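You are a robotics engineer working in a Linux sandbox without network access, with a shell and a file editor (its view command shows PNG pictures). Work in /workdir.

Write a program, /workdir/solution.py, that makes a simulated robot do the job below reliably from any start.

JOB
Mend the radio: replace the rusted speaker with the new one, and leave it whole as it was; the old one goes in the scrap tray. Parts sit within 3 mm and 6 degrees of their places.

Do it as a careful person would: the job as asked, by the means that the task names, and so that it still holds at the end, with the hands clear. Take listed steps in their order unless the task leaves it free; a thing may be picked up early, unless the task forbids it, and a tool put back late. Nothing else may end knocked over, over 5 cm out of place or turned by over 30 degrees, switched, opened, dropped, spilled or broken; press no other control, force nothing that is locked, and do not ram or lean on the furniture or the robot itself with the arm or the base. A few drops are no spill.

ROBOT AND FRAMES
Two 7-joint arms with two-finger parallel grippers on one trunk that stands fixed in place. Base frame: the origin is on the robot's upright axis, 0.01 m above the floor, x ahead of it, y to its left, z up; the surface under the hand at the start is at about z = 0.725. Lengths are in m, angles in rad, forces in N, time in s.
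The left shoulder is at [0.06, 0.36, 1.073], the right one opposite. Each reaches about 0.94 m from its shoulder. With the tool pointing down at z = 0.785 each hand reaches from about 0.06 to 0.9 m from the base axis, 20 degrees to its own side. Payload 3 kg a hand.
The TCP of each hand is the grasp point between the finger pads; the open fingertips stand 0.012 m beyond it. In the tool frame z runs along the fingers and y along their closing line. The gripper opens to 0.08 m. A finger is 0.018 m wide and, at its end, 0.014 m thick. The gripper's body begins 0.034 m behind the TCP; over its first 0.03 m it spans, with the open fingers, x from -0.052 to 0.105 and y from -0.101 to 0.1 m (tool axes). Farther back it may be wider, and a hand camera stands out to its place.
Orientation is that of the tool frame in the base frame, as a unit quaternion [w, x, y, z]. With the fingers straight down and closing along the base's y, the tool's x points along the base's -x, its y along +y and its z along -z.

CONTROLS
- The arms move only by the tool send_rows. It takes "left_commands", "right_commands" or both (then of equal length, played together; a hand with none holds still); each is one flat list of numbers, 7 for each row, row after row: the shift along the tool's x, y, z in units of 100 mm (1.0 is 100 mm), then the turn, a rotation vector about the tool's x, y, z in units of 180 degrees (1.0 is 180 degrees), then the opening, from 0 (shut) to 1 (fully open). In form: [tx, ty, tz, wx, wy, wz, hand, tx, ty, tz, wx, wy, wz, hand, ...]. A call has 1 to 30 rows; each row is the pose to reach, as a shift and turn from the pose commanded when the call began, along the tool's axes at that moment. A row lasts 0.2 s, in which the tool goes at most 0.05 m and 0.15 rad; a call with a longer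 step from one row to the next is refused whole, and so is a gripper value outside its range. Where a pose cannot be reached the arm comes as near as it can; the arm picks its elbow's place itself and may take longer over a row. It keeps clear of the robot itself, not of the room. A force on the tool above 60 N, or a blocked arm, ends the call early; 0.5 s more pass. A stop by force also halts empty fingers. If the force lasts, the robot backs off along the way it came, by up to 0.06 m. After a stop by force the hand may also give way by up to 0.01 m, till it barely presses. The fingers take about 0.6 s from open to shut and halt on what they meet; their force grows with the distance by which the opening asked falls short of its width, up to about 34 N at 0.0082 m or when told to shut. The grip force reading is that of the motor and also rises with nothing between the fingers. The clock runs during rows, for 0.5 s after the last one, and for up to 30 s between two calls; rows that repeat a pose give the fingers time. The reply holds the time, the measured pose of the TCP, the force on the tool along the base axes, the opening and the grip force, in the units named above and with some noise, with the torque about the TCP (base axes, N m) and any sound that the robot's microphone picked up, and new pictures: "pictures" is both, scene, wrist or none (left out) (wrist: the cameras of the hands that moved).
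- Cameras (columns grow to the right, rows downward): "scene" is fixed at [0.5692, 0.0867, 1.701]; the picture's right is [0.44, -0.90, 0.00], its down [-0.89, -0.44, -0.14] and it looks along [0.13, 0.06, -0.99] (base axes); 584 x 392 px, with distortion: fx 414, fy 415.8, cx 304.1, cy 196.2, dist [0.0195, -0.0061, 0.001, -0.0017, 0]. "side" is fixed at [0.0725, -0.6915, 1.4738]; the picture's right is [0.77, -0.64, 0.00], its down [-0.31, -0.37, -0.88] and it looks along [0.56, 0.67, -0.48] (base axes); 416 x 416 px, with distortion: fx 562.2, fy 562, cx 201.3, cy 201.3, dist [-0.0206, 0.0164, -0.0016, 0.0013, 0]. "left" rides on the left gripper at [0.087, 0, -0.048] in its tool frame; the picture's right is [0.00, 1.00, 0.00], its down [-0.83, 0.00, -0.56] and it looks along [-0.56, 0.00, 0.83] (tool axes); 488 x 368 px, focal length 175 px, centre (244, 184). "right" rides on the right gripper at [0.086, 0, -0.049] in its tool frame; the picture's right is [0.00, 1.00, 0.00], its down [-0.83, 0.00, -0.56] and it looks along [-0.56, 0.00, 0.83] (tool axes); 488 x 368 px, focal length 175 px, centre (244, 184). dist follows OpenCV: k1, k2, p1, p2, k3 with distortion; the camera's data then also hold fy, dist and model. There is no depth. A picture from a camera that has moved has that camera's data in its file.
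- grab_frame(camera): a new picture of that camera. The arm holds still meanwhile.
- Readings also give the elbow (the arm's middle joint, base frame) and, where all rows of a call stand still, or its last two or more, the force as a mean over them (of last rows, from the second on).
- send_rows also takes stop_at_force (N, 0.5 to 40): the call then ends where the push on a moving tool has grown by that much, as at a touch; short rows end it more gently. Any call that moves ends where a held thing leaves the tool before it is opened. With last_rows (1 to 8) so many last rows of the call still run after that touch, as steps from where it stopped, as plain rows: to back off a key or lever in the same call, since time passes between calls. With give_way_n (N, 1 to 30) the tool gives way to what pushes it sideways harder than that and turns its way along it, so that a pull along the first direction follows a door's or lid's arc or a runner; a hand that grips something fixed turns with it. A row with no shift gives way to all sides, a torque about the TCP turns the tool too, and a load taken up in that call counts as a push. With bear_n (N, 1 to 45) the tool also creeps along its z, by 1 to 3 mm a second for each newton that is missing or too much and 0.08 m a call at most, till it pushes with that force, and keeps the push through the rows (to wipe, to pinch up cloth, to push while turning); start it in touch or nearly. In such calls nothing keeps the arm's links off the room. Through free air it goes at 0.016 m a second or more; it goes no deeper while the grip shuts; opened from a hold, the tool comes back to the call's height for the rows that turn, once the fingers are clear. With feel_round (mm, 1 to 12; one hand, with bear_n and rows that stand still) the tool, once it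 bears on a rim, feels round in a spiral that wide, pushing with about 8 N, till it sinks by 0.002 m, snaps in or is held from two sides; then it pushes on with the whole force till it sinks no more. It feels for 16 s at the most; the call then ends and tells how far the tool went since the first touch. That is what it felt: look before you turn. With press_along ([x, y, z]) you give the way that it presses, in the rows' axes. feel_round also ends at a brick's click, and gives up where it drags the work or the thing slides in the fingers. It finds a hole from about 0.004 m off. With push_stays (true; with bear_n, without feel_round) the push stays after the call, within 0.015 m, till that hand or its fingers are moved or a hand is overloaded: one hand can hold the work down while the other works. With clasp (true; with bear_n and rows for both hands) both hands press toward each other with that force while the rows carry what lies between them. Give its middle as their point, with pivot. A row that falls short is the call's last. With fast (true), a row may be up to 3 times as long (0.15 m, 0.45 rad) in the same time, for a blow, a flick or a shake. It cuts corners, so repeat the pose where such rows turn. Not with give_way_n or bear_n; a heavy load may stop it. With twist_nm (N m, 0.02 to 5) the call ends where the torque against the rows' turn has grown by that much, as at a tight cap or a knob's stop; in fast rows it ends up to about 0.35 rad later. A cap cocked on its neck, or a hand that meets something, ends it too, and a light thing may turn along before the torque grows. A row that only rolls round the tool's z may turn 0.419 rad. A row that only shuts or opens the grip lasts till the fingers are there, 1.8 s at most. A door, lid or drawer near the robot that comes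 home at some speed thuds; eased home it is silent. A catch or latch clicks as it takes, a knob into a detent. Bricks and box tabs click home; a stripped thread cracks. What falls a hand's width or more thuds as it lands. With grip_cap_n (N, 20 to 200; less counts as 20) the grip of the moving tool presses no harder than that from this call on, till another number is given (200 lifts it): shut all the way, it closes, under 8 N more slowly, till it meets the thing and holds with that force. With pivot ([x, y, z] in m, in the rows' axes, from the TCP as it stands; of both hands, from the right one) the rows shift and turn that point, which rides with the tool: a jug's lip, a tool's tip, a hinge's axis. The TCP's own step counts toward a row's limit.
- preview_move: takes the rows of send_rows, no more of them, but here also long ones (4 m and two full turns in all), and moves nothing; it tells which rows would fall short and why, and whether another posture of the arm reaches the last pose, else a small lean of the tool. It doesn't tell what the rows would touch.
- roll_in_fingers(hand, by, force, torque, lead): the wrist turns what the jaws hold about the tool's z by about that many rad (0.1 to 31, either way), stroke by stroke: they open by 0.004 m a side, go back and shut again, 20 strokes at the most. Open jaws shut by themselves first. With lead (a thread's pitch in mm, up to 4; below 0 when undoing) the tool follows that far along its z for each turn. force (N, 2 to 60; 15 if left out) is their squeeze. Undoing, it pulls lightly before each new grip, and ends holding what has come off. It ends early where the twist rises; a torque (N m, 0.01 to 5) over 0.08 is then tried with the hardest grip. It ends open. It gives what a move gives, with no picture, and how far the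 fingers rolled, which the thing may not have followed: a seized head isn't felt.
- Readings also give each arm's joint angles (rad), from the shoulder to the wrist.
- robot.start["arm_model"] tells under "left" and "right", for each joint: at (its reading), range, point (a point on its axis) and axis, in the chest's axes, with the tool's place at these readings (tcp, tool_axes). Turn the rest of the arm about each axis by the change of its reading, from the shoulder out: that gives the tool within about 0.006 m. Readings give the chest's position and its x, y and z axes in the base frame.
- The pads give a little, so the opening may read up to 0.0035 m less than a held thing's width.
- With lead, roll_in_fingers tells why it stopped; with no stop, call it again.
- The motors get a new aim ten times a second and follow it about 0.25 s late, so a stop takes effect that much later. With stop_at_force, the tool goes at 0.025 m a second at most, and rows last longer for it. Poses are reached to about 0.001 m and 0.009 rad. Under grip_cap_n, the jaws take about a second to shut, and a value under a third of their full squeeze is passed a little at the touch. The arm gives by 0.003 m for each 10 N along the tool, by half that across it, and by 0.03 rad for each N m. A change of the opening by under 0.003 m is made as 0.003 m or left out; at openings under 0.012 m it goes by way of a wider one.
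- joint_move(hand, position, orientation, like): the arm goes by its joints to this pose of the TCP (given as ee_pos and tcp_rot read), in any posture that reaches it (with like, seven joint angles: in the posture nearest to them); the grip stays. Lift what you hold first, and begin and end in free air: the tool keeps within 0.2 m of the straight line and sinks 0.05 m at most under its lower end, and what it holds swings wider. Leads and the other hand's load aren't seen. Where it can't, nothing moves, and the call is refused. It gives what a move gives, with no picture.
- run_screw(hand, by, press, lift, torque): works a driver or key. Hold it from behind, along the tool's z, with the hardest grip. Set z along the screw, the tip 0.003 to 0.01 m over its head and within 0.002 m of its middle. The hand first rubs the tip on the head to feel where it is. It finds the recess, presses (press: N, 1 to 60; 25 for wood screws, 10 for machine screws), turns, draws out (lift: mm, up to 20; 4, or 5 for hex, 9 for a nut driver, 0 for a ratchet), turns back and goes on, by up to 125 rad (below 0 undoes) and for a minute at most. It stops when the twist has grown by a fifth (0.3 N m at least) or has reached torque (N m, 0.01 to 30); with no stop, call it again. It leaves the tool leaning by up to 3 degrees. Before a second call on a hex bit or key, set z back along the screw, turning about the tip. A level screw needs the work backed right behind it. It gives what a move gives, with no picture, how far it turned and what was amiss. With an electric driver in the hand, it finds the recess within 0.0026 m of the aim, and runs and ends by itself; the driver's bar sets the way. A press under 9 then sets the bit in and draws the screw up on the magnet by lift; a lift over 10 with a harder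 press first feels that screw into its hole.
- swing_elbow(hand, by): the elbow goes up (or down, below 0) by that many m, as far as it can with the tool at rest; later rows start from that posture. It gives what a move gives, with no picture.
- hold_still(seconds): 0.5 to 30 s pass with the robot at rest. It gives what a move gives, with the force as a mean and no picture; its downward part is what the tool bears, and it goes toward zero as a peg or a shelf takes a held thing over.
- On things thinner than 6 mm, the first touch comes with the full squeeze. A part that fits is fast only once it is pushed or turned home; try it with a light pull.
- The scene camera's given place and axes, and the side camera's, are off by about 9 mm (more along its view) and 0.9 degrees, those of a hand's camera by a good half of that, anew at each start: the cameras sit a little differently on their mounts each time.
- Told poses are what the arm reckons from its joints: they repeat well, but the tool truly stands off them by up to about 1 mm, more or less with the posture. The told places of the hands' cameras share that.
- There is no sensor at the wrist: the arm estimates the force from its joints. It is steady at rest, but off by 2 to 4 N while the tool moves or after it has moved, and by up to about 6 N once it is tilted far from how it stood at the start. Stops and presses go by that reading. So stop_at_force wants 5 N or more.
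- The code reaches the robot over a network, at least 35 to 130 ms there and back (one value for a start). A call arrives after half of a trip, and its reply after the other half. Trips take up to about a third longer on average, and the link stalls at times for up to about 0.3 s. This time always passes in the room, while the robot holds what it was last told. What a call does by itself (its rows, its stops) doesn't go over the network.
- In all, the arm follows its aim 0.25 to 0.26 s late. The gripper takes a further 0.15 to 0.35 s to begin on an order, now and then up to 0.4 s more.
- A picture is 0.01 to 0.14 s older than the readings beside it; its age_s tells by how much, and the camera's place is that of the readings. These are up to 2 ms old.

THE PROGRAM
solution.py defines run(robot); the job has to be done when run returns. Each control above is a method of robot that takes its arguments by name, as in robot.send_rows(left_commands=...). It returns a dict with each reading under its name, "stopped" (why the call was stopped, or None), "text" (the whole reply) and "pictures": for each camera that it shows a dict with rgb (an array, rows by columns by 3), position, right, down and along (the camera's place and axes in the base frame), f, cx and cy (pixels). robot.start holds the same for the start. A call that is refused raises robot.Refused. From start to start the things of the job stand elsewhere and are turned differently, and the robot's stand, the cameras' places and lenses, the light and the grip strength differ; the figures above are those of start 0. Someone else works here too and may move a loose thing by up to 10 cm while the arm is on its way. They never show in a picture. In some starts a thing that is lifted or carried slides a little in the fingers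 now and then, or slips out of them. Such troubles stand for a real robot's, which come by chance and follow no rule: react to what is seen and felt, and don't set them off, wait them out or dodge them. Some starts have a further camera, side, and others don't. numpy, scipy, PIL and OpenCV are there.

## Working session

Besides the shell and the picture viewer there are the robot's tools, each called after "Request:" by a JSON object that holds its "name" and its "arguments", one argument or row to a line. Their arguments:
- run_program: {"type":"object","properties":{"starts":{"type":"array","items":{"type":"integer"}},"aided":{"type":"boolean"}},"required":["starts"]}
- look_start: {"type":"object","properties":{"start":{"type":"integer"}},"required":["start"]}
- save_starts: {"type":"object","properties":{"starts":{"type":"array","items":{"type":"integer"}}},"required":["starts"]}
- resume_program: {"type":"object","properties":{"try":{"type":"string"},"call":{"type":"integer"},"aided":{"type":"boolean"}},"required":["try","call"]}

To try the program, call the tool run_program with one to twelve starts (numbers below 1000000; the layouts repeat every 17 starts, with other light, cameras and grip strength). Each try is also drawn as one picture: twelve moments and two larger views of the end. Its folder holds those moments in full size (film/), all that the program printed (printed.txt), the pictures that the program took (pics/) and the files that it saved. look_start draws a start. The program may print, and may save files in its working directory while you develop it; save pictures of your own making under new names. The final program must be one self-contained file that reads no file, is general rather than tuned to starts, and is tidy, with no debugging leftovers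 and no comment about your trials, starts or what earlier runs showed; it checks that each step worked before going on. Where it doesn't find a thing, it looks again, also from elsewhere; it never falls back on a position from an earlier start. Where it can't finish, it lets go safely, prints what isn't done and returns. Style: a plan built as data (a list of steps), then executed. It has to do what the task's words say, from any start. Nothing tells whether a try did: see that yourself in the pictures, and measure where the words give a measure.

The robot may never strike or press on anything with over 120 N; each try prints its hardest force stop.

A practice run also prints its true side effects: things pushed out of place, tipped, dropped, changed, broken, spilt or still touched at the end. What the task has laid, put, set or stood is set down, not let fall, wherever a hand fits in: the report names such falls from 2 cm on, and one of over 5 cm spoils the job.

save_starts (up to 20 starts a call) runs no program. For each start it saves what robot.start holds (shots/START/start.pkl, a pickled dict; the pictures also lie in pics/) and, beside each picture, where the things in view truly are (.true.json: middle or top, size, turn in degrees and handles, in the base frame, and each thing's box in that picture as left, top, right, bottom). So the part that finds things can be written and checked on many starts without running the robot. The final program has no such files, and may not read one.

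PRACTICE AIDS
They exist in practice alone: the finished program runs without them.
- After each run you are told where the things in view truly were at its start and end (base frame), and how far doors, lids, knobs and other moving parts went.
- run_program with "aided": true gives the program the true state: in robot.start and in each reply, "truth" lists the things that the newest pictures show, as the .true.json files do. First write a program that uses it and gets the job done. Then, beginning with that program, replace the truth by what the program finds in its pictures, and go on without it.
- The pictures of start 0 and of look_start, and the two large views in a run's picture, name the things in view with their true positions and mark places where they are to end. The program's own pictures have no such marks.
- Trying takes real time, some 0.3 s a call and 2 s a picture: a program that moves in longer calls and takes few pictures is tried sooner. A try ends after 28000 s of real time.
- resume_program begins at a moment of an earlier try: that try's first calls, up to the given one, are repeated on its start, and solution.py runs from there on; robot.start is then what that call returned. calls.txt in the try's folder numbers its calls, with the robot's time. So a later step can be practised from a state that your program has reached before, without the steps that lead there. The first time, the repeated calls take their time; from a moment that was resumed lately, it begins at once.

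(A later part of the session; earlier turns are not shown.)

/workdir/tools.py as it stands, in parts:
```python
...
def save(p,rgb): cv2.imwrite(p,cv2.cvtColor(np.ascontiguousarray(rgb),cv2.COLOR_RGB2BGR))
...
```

View /workdir/runs/119_start3043/film.png

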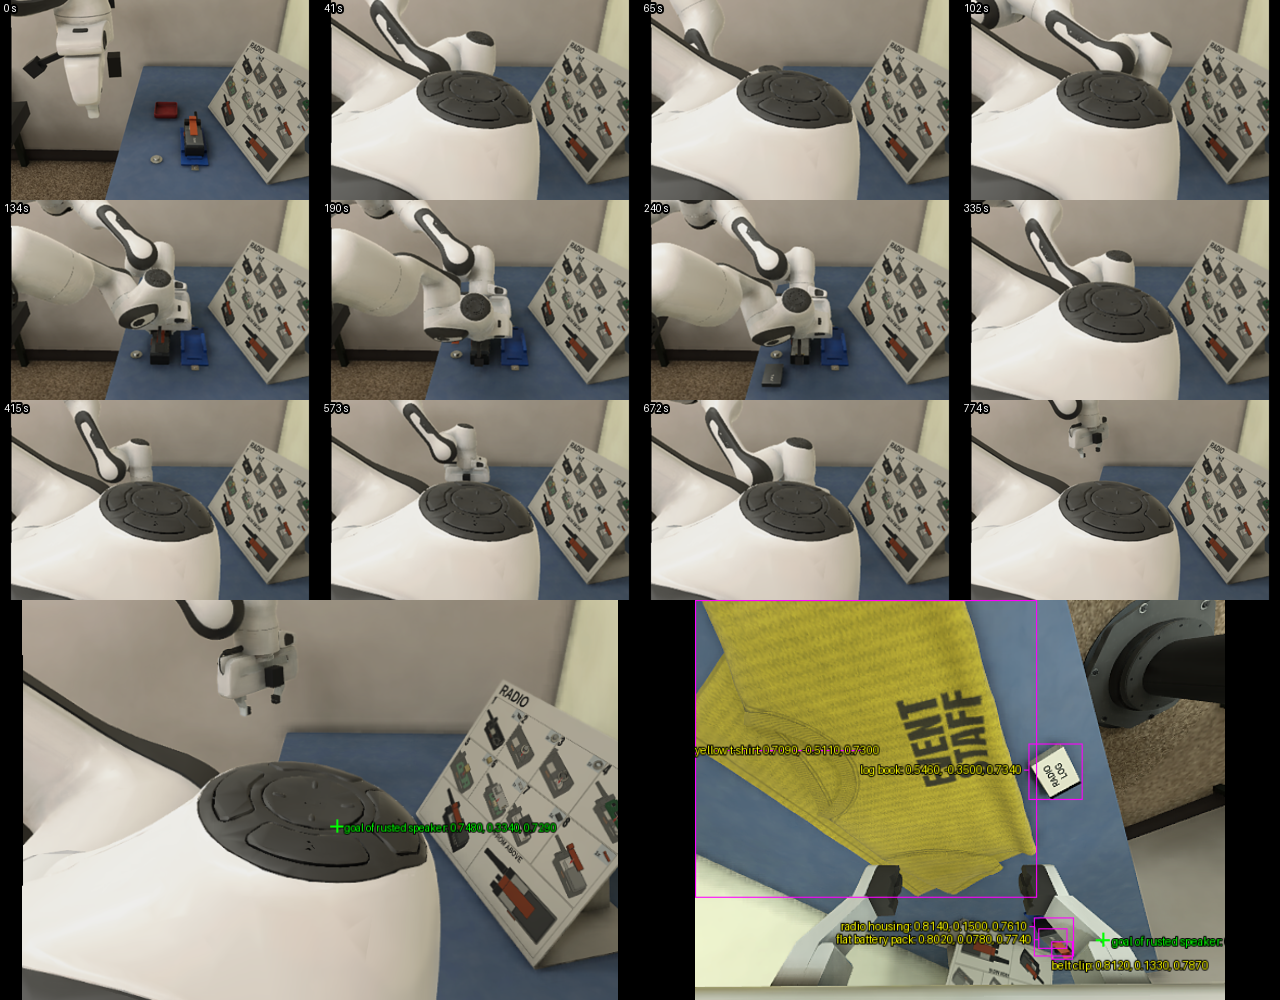

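Request:
{"name": "run_program", "arguments": {
  "starts": [3046,3047,3048,3049,3050,3051]
}}

```text
start 3046: the program ran to its end; ended at 811 s after 497 calls; force stops 0; side effects: none; picture: runs/120_start3046/film.png
truly, at the start (base frame, m): new speaker middle [0.706, -0.091, 0.734], turned -126.0 degrees; radio chassis middle [0.815, 0.115, 0.776], turned -98.0 degrees; flat battery pack middle [0.811, 0.091, 0.778], turned -98.0 degrees; belt clip middle [0.82, 0.15, 0.793], turned -98.0 degrees; scrap tray top [0.748, 0.347, 0.732], turned -98.0 degrees; scrap tray middle [0.748, 0.347, 0.739], turned -98.0 degrees; log book middle [0.57, -0.344, 0.737], turned -94.0 degrees; radio housing middle [0.821, 0.167, 0.765], turned -98.0 degrees
truly, at the end (base frame, m): new speaker middle [0.811, 0.087, 0.745], turned -126.0 degrees; radio chassis middle [0.815, 0.116, 0.776], turned -98.0 degrees; flat battery pack middle [0.812, 0.092, 0.778], turned -99.0 degrees; belt clip middle [0.821, 0.15, 0.793], turned -98.0 degrees; rusted speaker middle [0.747, 0.344, 0.738], turned -90.0 degrees; scrap tray top [0.748, 0.347, 0.732], turned -98.0 degrees; yellow t-shirt middle [0.739, -0.499, 0.732], its own corners (two of the hem, then the upper outer ends) [[0.989, -0.254, 0.729], [0.916, -0.747, 0.729], [0.563, -0.845, 0.73], [0.928, -0.227, 0.73]], the middle of its top edge [0.859, -0.605, 0.734], 61% lying open; log book middle [0.57, -0.344, 0.737], turned -94.0 degrees; scrap tray middle [0.748, 0.347, 0.739], turned -98.0 degrees; radio housing middle [0.822, 0.168, 0.765], turned -98.0 degrees
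The radio is mended.

start 3047: the program ran to its end; ended at 704 s after 436 calls; force stops 0; side effects: none; picture: runs/120_start3047/film.png
truly, at the start (base frame, m): new speaker middle [0.659, 0.029, 0.749], turned -80.0 degrees; radio chassis middle [0.808, 0.168, 0.793], turned -96.0 degrees; flat battery pack middle [0.805, 0.143, 0.794], turned -96.0 degrees; belt clip middle [0.811, 0.203, 0.809], turned -96.0 degrees; scrap tray top [0.73, 0.397, 0.747], turned -96.0 degrees; scrap tray middle [0.73, 0.397, 0.754], turned -96.0 degrees; log book middle [0.584, -0.302, 0.751], turned -92.0 degrees; radio housing middle [0.812, 0.221, 0.78], turned -96.0 degrees
truly, at the end (base frame, m): new speaker middle [0.804, 0.138, 0.76], turned -82.0 degrees; radio chassis middle [0.807, 0.168, 0.793], turned -96.0 degrees; flat battery pack middle [0.805, 0.143, 0.794], turned -96.0 degrees; belt clip middle [0.811, 0.204, 0.809], turned -96.0 degrees; rusted speaker middle [0.73, 0.393, 0.753], turned -90.0 degrees; scrap tray top [0.73, 0.397, 0.747], turned -96.0 degrees; scrap tray middle [0.73, 0.397, 0.754], turned -96.0 degrees; yellow t-shirt middle [0.759, -0.45, 0.747], its own corners (two of the hem, then the upper outer ends) [[0.998, -0.194, 0.744], [0.947, -0.689, 0.744], [0.598, -0.802, 0.745], [0.936, -0.169, 0.745]], the middle of its top edge [0.884, -0.55, 0.748], 61% lying open; log book middle [0.584, -0.302, 0.751], turned -92.0 degrees; radio housing middle [0.811, 0.222, 0.78], turned -96.0 degrees
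The radio is mended.

start 3048: the program ran to its end; ended at 758 s after 445 calls; force stops 0; side effects: none; picture: runs/120_start3048/film.png
truly, at the start (base frame, m): new speaker middle [0.68, -0.02, 0.74], turned -125.0 degrees; radio chassis middle [0.784, 0.223, 0.783], turned -93.0 degrees; flat battery pack middle [0.783, 0.198, 0.785], turned -93.0 degrees; belt clip middle [0.785, 0.258, 0.799], turned -93.0 degrees; scrap tray top [0.693, 0.447, 0.737], turned -93.0 degrees; scrap tray middle [0.693, 0.447, 0.744], turned -93.0 degrees; log book middle [0.588, -0.259, 0.742], turned -89.0 degrees
truly, at the end (base frame, m): new speaker middle [0.784, 0.192, 0.751], turned -125.0 degrees; radio chassis middle [0.784, 0.222, 0.783], turned -93.0 degrees; flat battery pack middle [0.783, 0.197, 0.785], turned -93.0 degrees; belt clip middle [0.786, 0.258, 0.799], turned -92.0 degrees; rusted speaker middle [0.693, 0.446, 0.744], turned -91.0 degrees; scrap tray top [0.695, 0.447, 0.737], turned -92.0 degrees; scrap tray middle [0.695, 0.447, 0.744], turned -92.0 degrees; yellow t-shirt middle [0.771, -0.396, 0.738], its own corners (two of the hem, then the upper outer ends) [[0.994, -0.127, 0.735], [0.972, -0.624, 0.735], [0.631, -0.758, 0.736], [0.932, -0.106, 0.736]], the middle of its top edge [0.901, -0.49, 0.739], 61% lying open; log book middle [0.588, -0.259, 0.742], turned -89.0 degrees; radio housing middle [0.785, 0.275, 0.771], turned -92.0 degrees; torch middle [0.771, -0.748, 0.777], turned -93.0 degrees; earpiece case middle [0.852, -0.741, 0.745], turned -93.0 degrees
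put in battery: the load slipped in the left hand
The radio is mended.

start 3049: the program ran to its end; ended at 716 s after 424 calls; force stops 0; side effects: none; picture: runs/120_start3049/film.png
truly, at the start (base frame, m): new speaker middle [0.673, 0.032, 0.736], turned -96.0 degrees; radio chassis middle [0.81, 0.239, 0.778], turned -91.0 degrees; flat battery pack middle [0.81, 0.215, 0.78], turned -91.0 degrees; belt clip middle [0.811, 0.274, 0.795], turned -91.0 degrees; scrap tray top [0.714, 0.46, 0.734], turned -91.0 degrees; log book middle [0.627, -0.248, 0.739], turned -87.0 degrees; scrap tray middle [0.714, 0.46, 0.74], turned -91.0 degrees
truly, at the end (base frame, m): new speaker middle [0.809, 0.208, 0.747], turned -93.0 degrees; radio chassis middle [0.81, 0.238, 0.778], turned -91.0 degrees; flat battery pack middle [0.81, 0.214, 0.78], turned -91.0 degrees; belt clip middle [0.81, 0.273, 0.795], turned -91.0 degrees; rusted speaker middle [0.714, 0.458, 0.74], turned -90.0 degrees; scrap tray top [0.714, 0.46, 0.734], turned -91.0 degrees; scrap tray middle [0.714, 0.46, 0.74], turned -91.0 degrees; yellow t-shirt middle [0.814, -0.38, 0.734], its own corners (two of the hem, then the upper outer ends) [[1.03, -0.105, 0.731], [1.021, -0.603, 0.731], [0.683, -0.745, 0.733], [0.967, -0.086, 0.733]], the middle of its top edge [0.946, -0.47, 0.736], 61% lying open; log book middle [0.627, -0.248, 0.739], turned -87.0 degrees; radio housing middle [0.81, 0.291, 0.767], turned -91.0 degrees; torch middle [0.823, -0.732, 0.776], turned -91.0 degrees; earpiece case middle [0.903, -0.723, 0.742], turned -91.0 degrees
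The radio is mended.

start 3050: the program ran to its end; ended at 750 s after 445 calls; force stops 0; side effects: none; picture: runs/120_start3050/film.png
truly, at the start (base frame, m): new speaker middle [0.752, -0.012, 0.747], turned -73.0 degrees; radio chassis middle [0.812, 0.209, 0.792], turned -92.0 degrees; flat battery pack middle [0.811, 0.183, 0.793], turned -92.0 degrees; belt clip middle [0.813, 0.246, 0.809], turned -92.0 degrees; scrap tray top [0.719, 0.432, 0.744], turned -92.0 degrees; scrap tray middle [0.719, 0.432, 0.751], turned -92.0 degrees; log book middle [0.62, -0.275, 0.748], turned -88.0 degrees; radio housing middle [0.812, 0.265, 0.779], turned -92.0 degrees
truly, at the end (base frame, m): new speaker middle [0.811, 0.178, 0.758], turned -73.0 degrees; radio chassis middle [0.812, 0.21, 0.792], turned -92.0 degrees; flat battery pack middle [0.812, 0.184, 0.793], turned -92.0 degrees; belt clip middle [0.814, 0.247, 0.809], turned -92.0 degrees; rusted speaker middle [0.722, 0.43, 0.751], turned -90.0 degrees; scrap tray top [0.719, 0.432, 0.744], turned -92.0 degrees; scrap tray middle [0.719, 0.432, 0.751], turned -92.0 degrees; log book middle [0.62, -0.275, 0.748], turned -88.0 degrees; yellow t-shirt middle [0.806, -0.41, 0.745], its own corners (two of the hem, then the upper outer ends) [[1.026, -0.139, 0.742], [1.009, -0.636, 0.742], [0.669, -0.772, 0.744], [0.963, -0.118, 0.743]], the middle of its top edge [0.936, -0.502, 0.746], 61% lying open; radio housing middle [0.813, 0.265, 0.779], turned -92.0 degrees; torch middle [0.809, -0.761, 0.788], turned -92.0 degrees; earpiece case middle [0.889, -0.754, 0.753], turned -92.0 degrees
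The radio is mended.

start 3051: the program ran to its end; ended at 863 s after 516 calls; force stops 0; side effects: none; picture: runs/120_start3051/film.png
truly, at the start (base frame, m): new speaker middle [0.626, -0.054, 0.75], turned -77.0 degrees; radio chassis middle [0.792, 0.16, 0.793], turned -97.0 degrees; flat battery pack middle [0.79, 0.135, 0.794], turned -97.0 degrees; belt clip middle [0.797, 0.195, 0.809], turned -97.0 degrees; scrap tray top [0.718, 0.39, 0.747], turned -97.0 degrees; log book middle [0.562, -0.307, 0.752], turned -93.0 degrees
truly, at the end (base frame, m): new speaker middle [0.789, 0.129, 0.761], turned -78.0 degrees; radio chassis middle [0.793, 0.16, 0.793], turned -96.0 degrees; flat battery pack middle [0.79, 0.135, 0.794], turned -97.0 degrees; belt clip middle [0.797, 0.195, 0.809], turned -96.0 degrees; rusted speaker middle [0.716, 0.388, 0.754], turned -90.0 degrees; scrap tray top [0.719, 0.39, 0.747], turned -97.0 degrees; yellow t-shirt middle [0.736, -0.457, 0.748], its own corners (two of the hem, then the upper outer ends) [[0.978, -0.204, 0.745], [0.92, -0.699, 0.745], [0.57, -0.807, 0.746], [0.917, -0.178, 0.746]], the middle of its top edge [0.859, -0.559, 0.749], 61% lying open; scrap tray middle [0.719, 0.39, 0.754], turned -97.0 degrees; log book middle [0.562, -0.307, 0.752], turned -93.0 degrees; radio housing middle [0.797, 0.213, 0.781], turned -96.0 degrees
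put in board: the load slipped in the left hand
The radio is mended.
```

```bash
cd /workdir && md5sum solution.py bak/final_g.py runs/120_start3051/solution.py && python3 - <<'EOF'
import glob
from PIL import Image, ImageDraw
ds=sorted(glob.glob('runs/119_*')+glob.glob('runs/120_*'))
W=Image.new('RGB',(4*366,3*276))
for i,d in enumerate(ds):
    f=sorted(glob.glob(d+'/pics/*_left.png'))[-1]
    im=Image.open(f).convert('RGB').resize((366,276),Image.LANCZOS); ImageDraw.Draw(im).text((4,4),d[-4:],fill=(255,255,0))
    W.paste(im,(i%4*366,i//4*276))
W.save('tmp/ends.png')
EOF
```

```text
1d51074c22ec2b04656f20bc18ba43a8  solution.py
1d51074c22ec2b04656f20bc18ba43a8  bak/final_g.py
1d51074c22ec2b04656f20bc18ba43a8  runs/120_start3051/solution.py
```

View /workdir/tmp/ends.png

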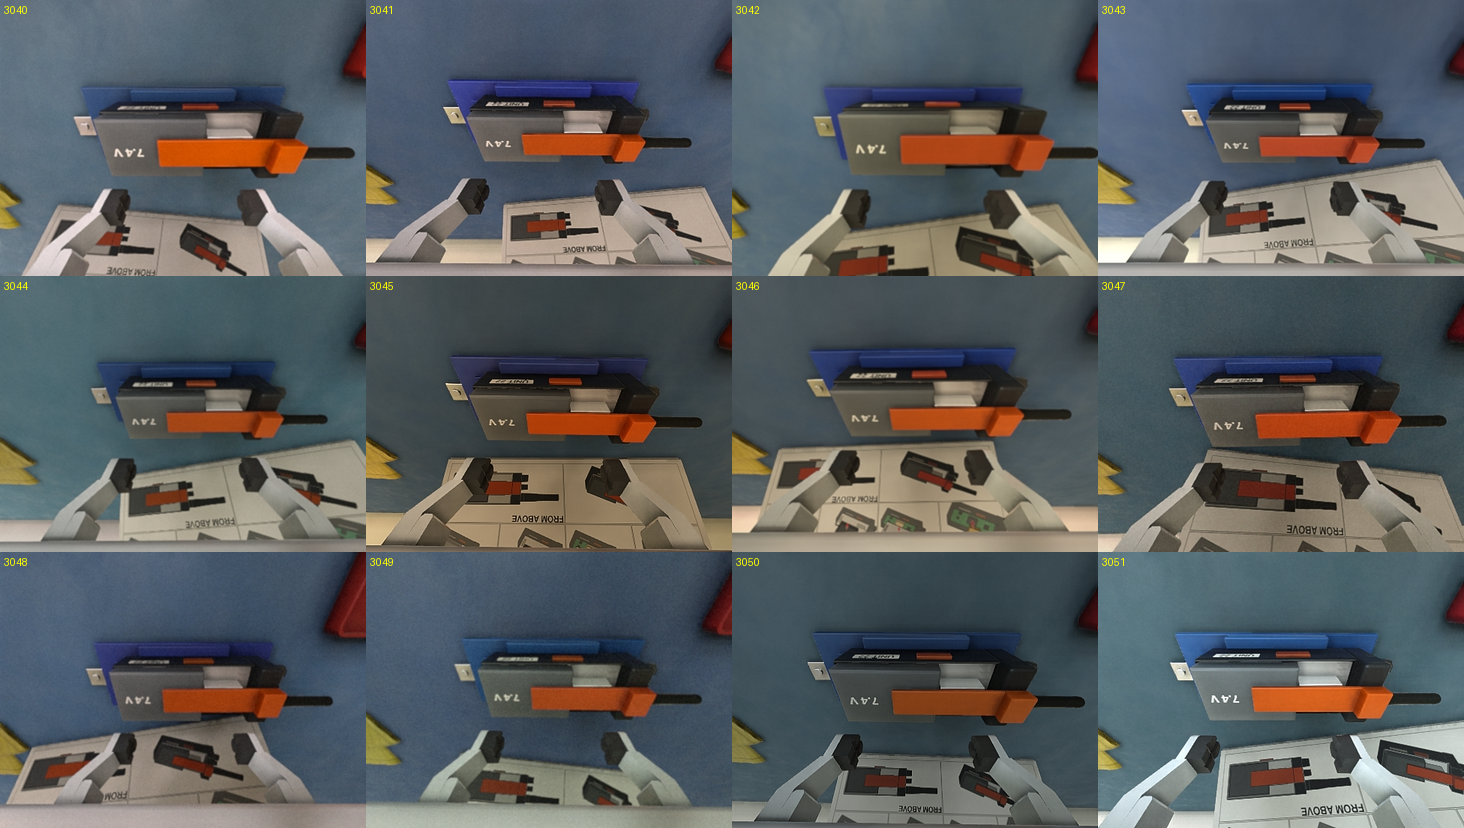

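```bash
cd /workdir && md5sum solution.py bak/final_g.py && ls runs/119_start3043 && ls runs/119_start3043/pics | grep png | tr '\n' ' ' && echo && ls runs/119_start3043/film && cat runs/119_start3043/printed.txt | tail -60 && cat dev/grid.py
```

```text
1d51074c22ec2b04656f20bc18ba43a8  solution.py
1d51074c22ec2b04656f20bc18ba43a8  bak/final_g.py
calls.txt
film
film.png
pics
printed.txt
solution.py
000_left.png 000_right.png 000_scene.png 000_side.png 002_left.png 003_right.png 006_left.png 008_left.png 010_left.png 013_left.png 015_left.png 023_left.png 026_left.png 028_left.png 030_left.png 033_left.png 035_left.png 038_left.png 041_left.png 044_left.png 057_left.png 059_left.png 063_left.png 076_left.png 078_left.png 081_left.png 083_left.png 085_left.png 088_left.png 124_left.png 126_left.png 156_right.png 160_left.png 196_left.png 198_left.png 203_left.png 214_left.png 217_left.png 220_left.png 231_left.png 233_left.png 237_left.png 248_left.png 250_left.png 256_left.png 261_left.png 269_left.png 271_left.png 273_left.png 276_left.png 282_left.png 291_left.png 293_left.png 296_left.png 302_left.png 311_left.png 313_left.png 317_left.png 328_left.png 331_left.png 333_left.png 346_left.png 348_left.png 350_left.png 352_left.png 354_left.png 356_left.png 360_left.png 365_left.png 374_left.png 376_left.png 380_left.png 385_left.png 394_left.png 396_left.png 400_left.png 406_left.png 413_left.png 415_left.png 419_left.png 424_left.png 435_left.png 444_left.png 446_left.png 449_left.png 454_left.png 465_left.png 473_left.png 475_left.png 478_left.png 484_left.png 498_left.png 506_left.png 509_left.png 515_left.png 526_left.png 
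00_0s.png
01_41s.png
02_65s.png
03_102s.png
04_134s.png
05_190s.png
06_240s.png
07_335s.png
08_415s.png
09_573s.png
10_672s.png
11_774s.png
put in board: the load slipped in the left hand
The radio is mended.
import sys
from PIL import Image, ImageDraw
ims=[]
for a in sys.argv[1:]:
    d,ns=a.split(':')
    for n in ns.split(','):
        im=Image.open(__import__('glob').glob('runs/%s/pics/%03d_*.png'%(d,int(n)))[0]).convert('RGB').resize((366,276),Image.LANCZOS)
        ImageDraw.Draw(im).text((4,4),d[9:]+' '+n,fill=(255,255,0)); ims.append(im)
W=Image.new('RGB',(1098,276*((len(ims)+2)//3)))
for i,im in enumerate(ims): W.paste(im,((i%3)*366,(i//3)*276))
W.save('tmp/a.png')
```

View /workdir/runs/119_start3043/film.png

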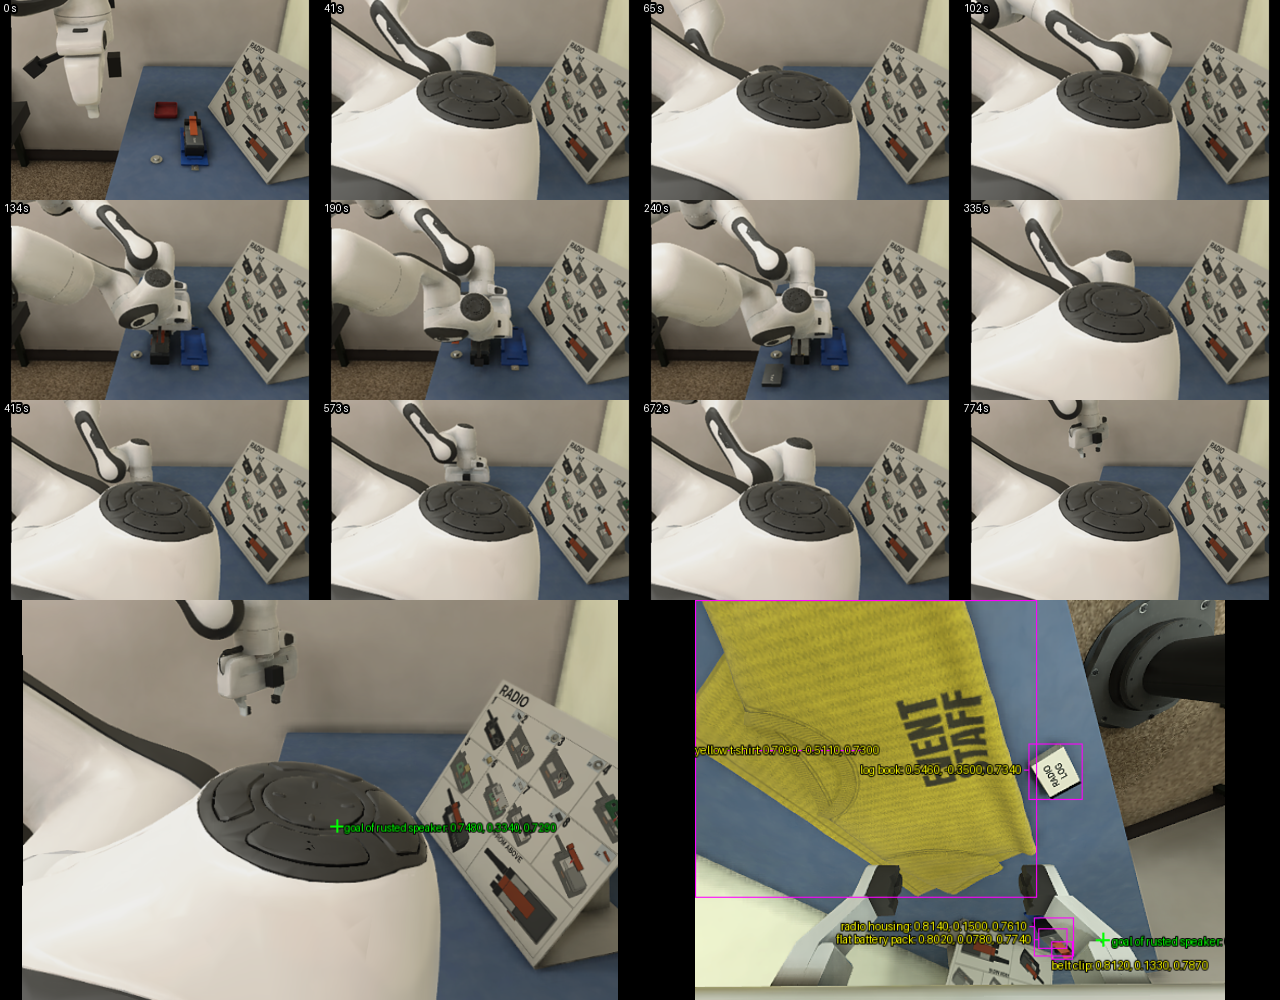

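```bash
cd /workdir && python3 dev/grid.py 119_start3043:269,271,273,276,282,291,293,296,302,498,506,509 && echo ok
```

```text
ok
```

View /workdir/tmp/a.png

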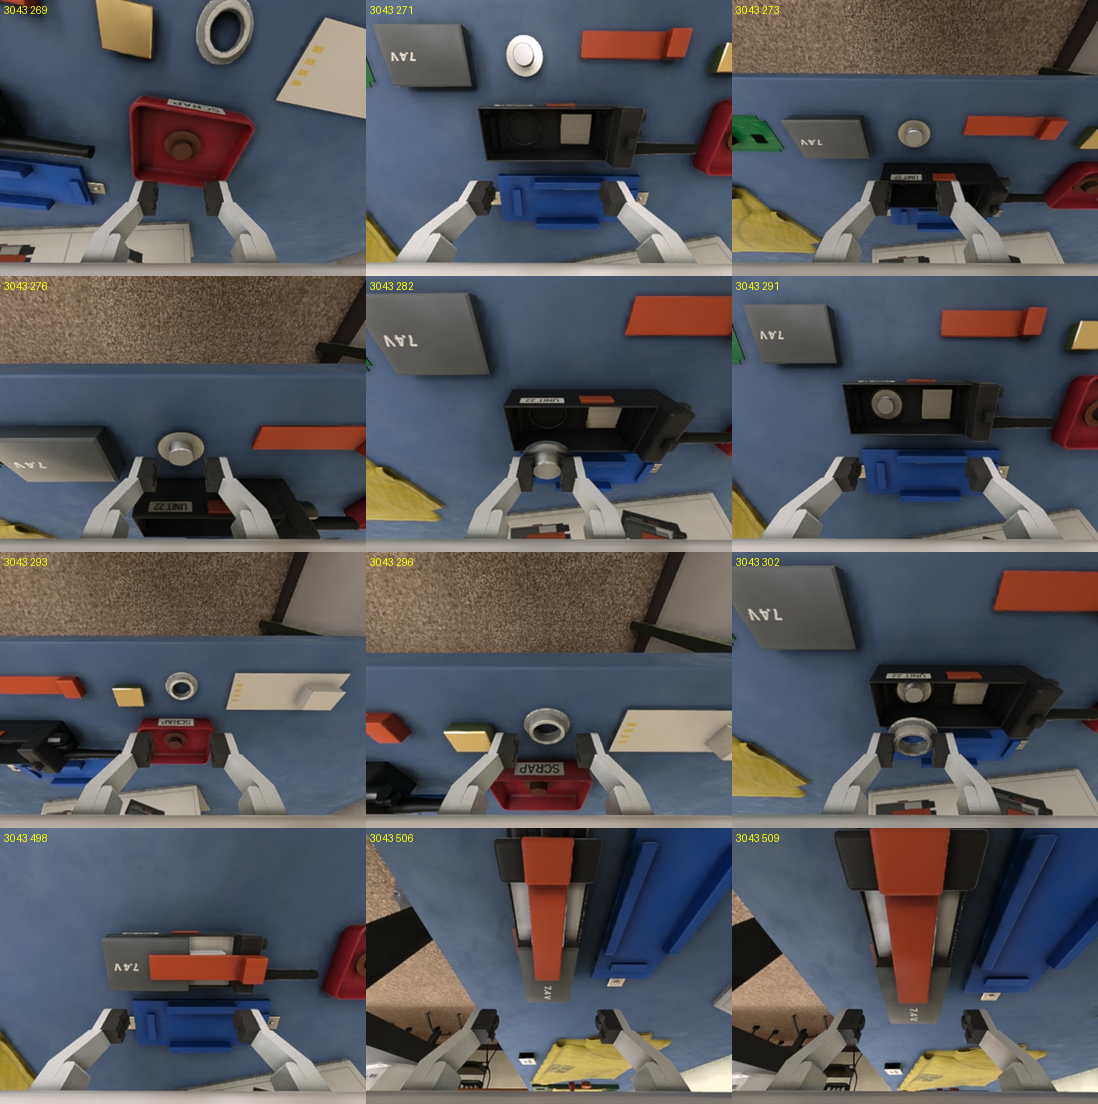

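```bash
cd /workdir && python3 -m py_compile solution.py && wc -l solution.py && grep -nE "^(import|from) " solution.py && echo "--- suspicious:" && (grep -nEi "open\(|imwrite|imread|pickle|truth|debug|np\.load|np\.save|start [0-9]|trial|TODO" solution.py || echo none) && echo "--- prints:" && grep -n "print(" solution.py && md5sum solution.py runs/120_*/solution.py | awk '{print $1}' | sort | uniq -c
```

```text
2228 solution.py
9:import itertools
10:import re
11:from collections import Counter, namedtuple
12:from contextlib import suppress
13:from functools import lru_cache, reduce
15:import cv2
16:import numpy as np
17:from numpy.linalg import inv, norm
18:from scipy.spatial.transform import Rotation
--- suspicious:
1045:        trials = [Thing(radio.shape, radio.pose, radio.scale * k) for k in (0.94, 0.97, 1, 1.03, 1.06)]
1046:        merit = [sum(scores(view, trial, view.hands, poses) for view in views) for trial in trials]
1048:        radio.scale = trials[size].scale
1106:            trials = [Thing(self.assembly(self.snapped), np.eye(4), size, 'radio')
1108:            found = [(one, trial) for trial in trials for one in [self.spot(trial, view, poses)] if one]
1110:                one, trial = max(found, key=lambda pair: quality(pair[0]))
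1111:                return trial.moved_to(level(one.pose, self.table + HOLDER_FLOOR))
1338:            trial, pivot = self.thing.moved_to(middle @ inv(self.thing.middle)), at(*middle[:3, 3])
1339:            sightings = [(view, outline(trial, view.eye, self.others + view.hands)) for view in self.views]
1342:                frame = pivot @ motion(steps) @ inv(pivot) @ trial.frame
1347:        lengths = [edges.weights @ view.inside(view.project(carry(trial.frame, edges.points)))
1349:        credit = np.mean(np.subtract(shares, 0.65) * lengths) / (2 * trial.radius)
1351:        pose = middle @ inv(trial.middle)
1354:        odds -= np.clip(distance / 600 - 0.1, 0, 0.2) + angle / 6000 * (not trial.shape.symmetric)
--- prints:
2211:            print(f'{describe(step)}: {trouble}')
2226:            print('Not done: ' + ', '.join(map(describe, PLAN[index:])))
2228:    print('The radio is mended.')
      7 1d51074c22ec2b04656f20bc18ba43a8
```

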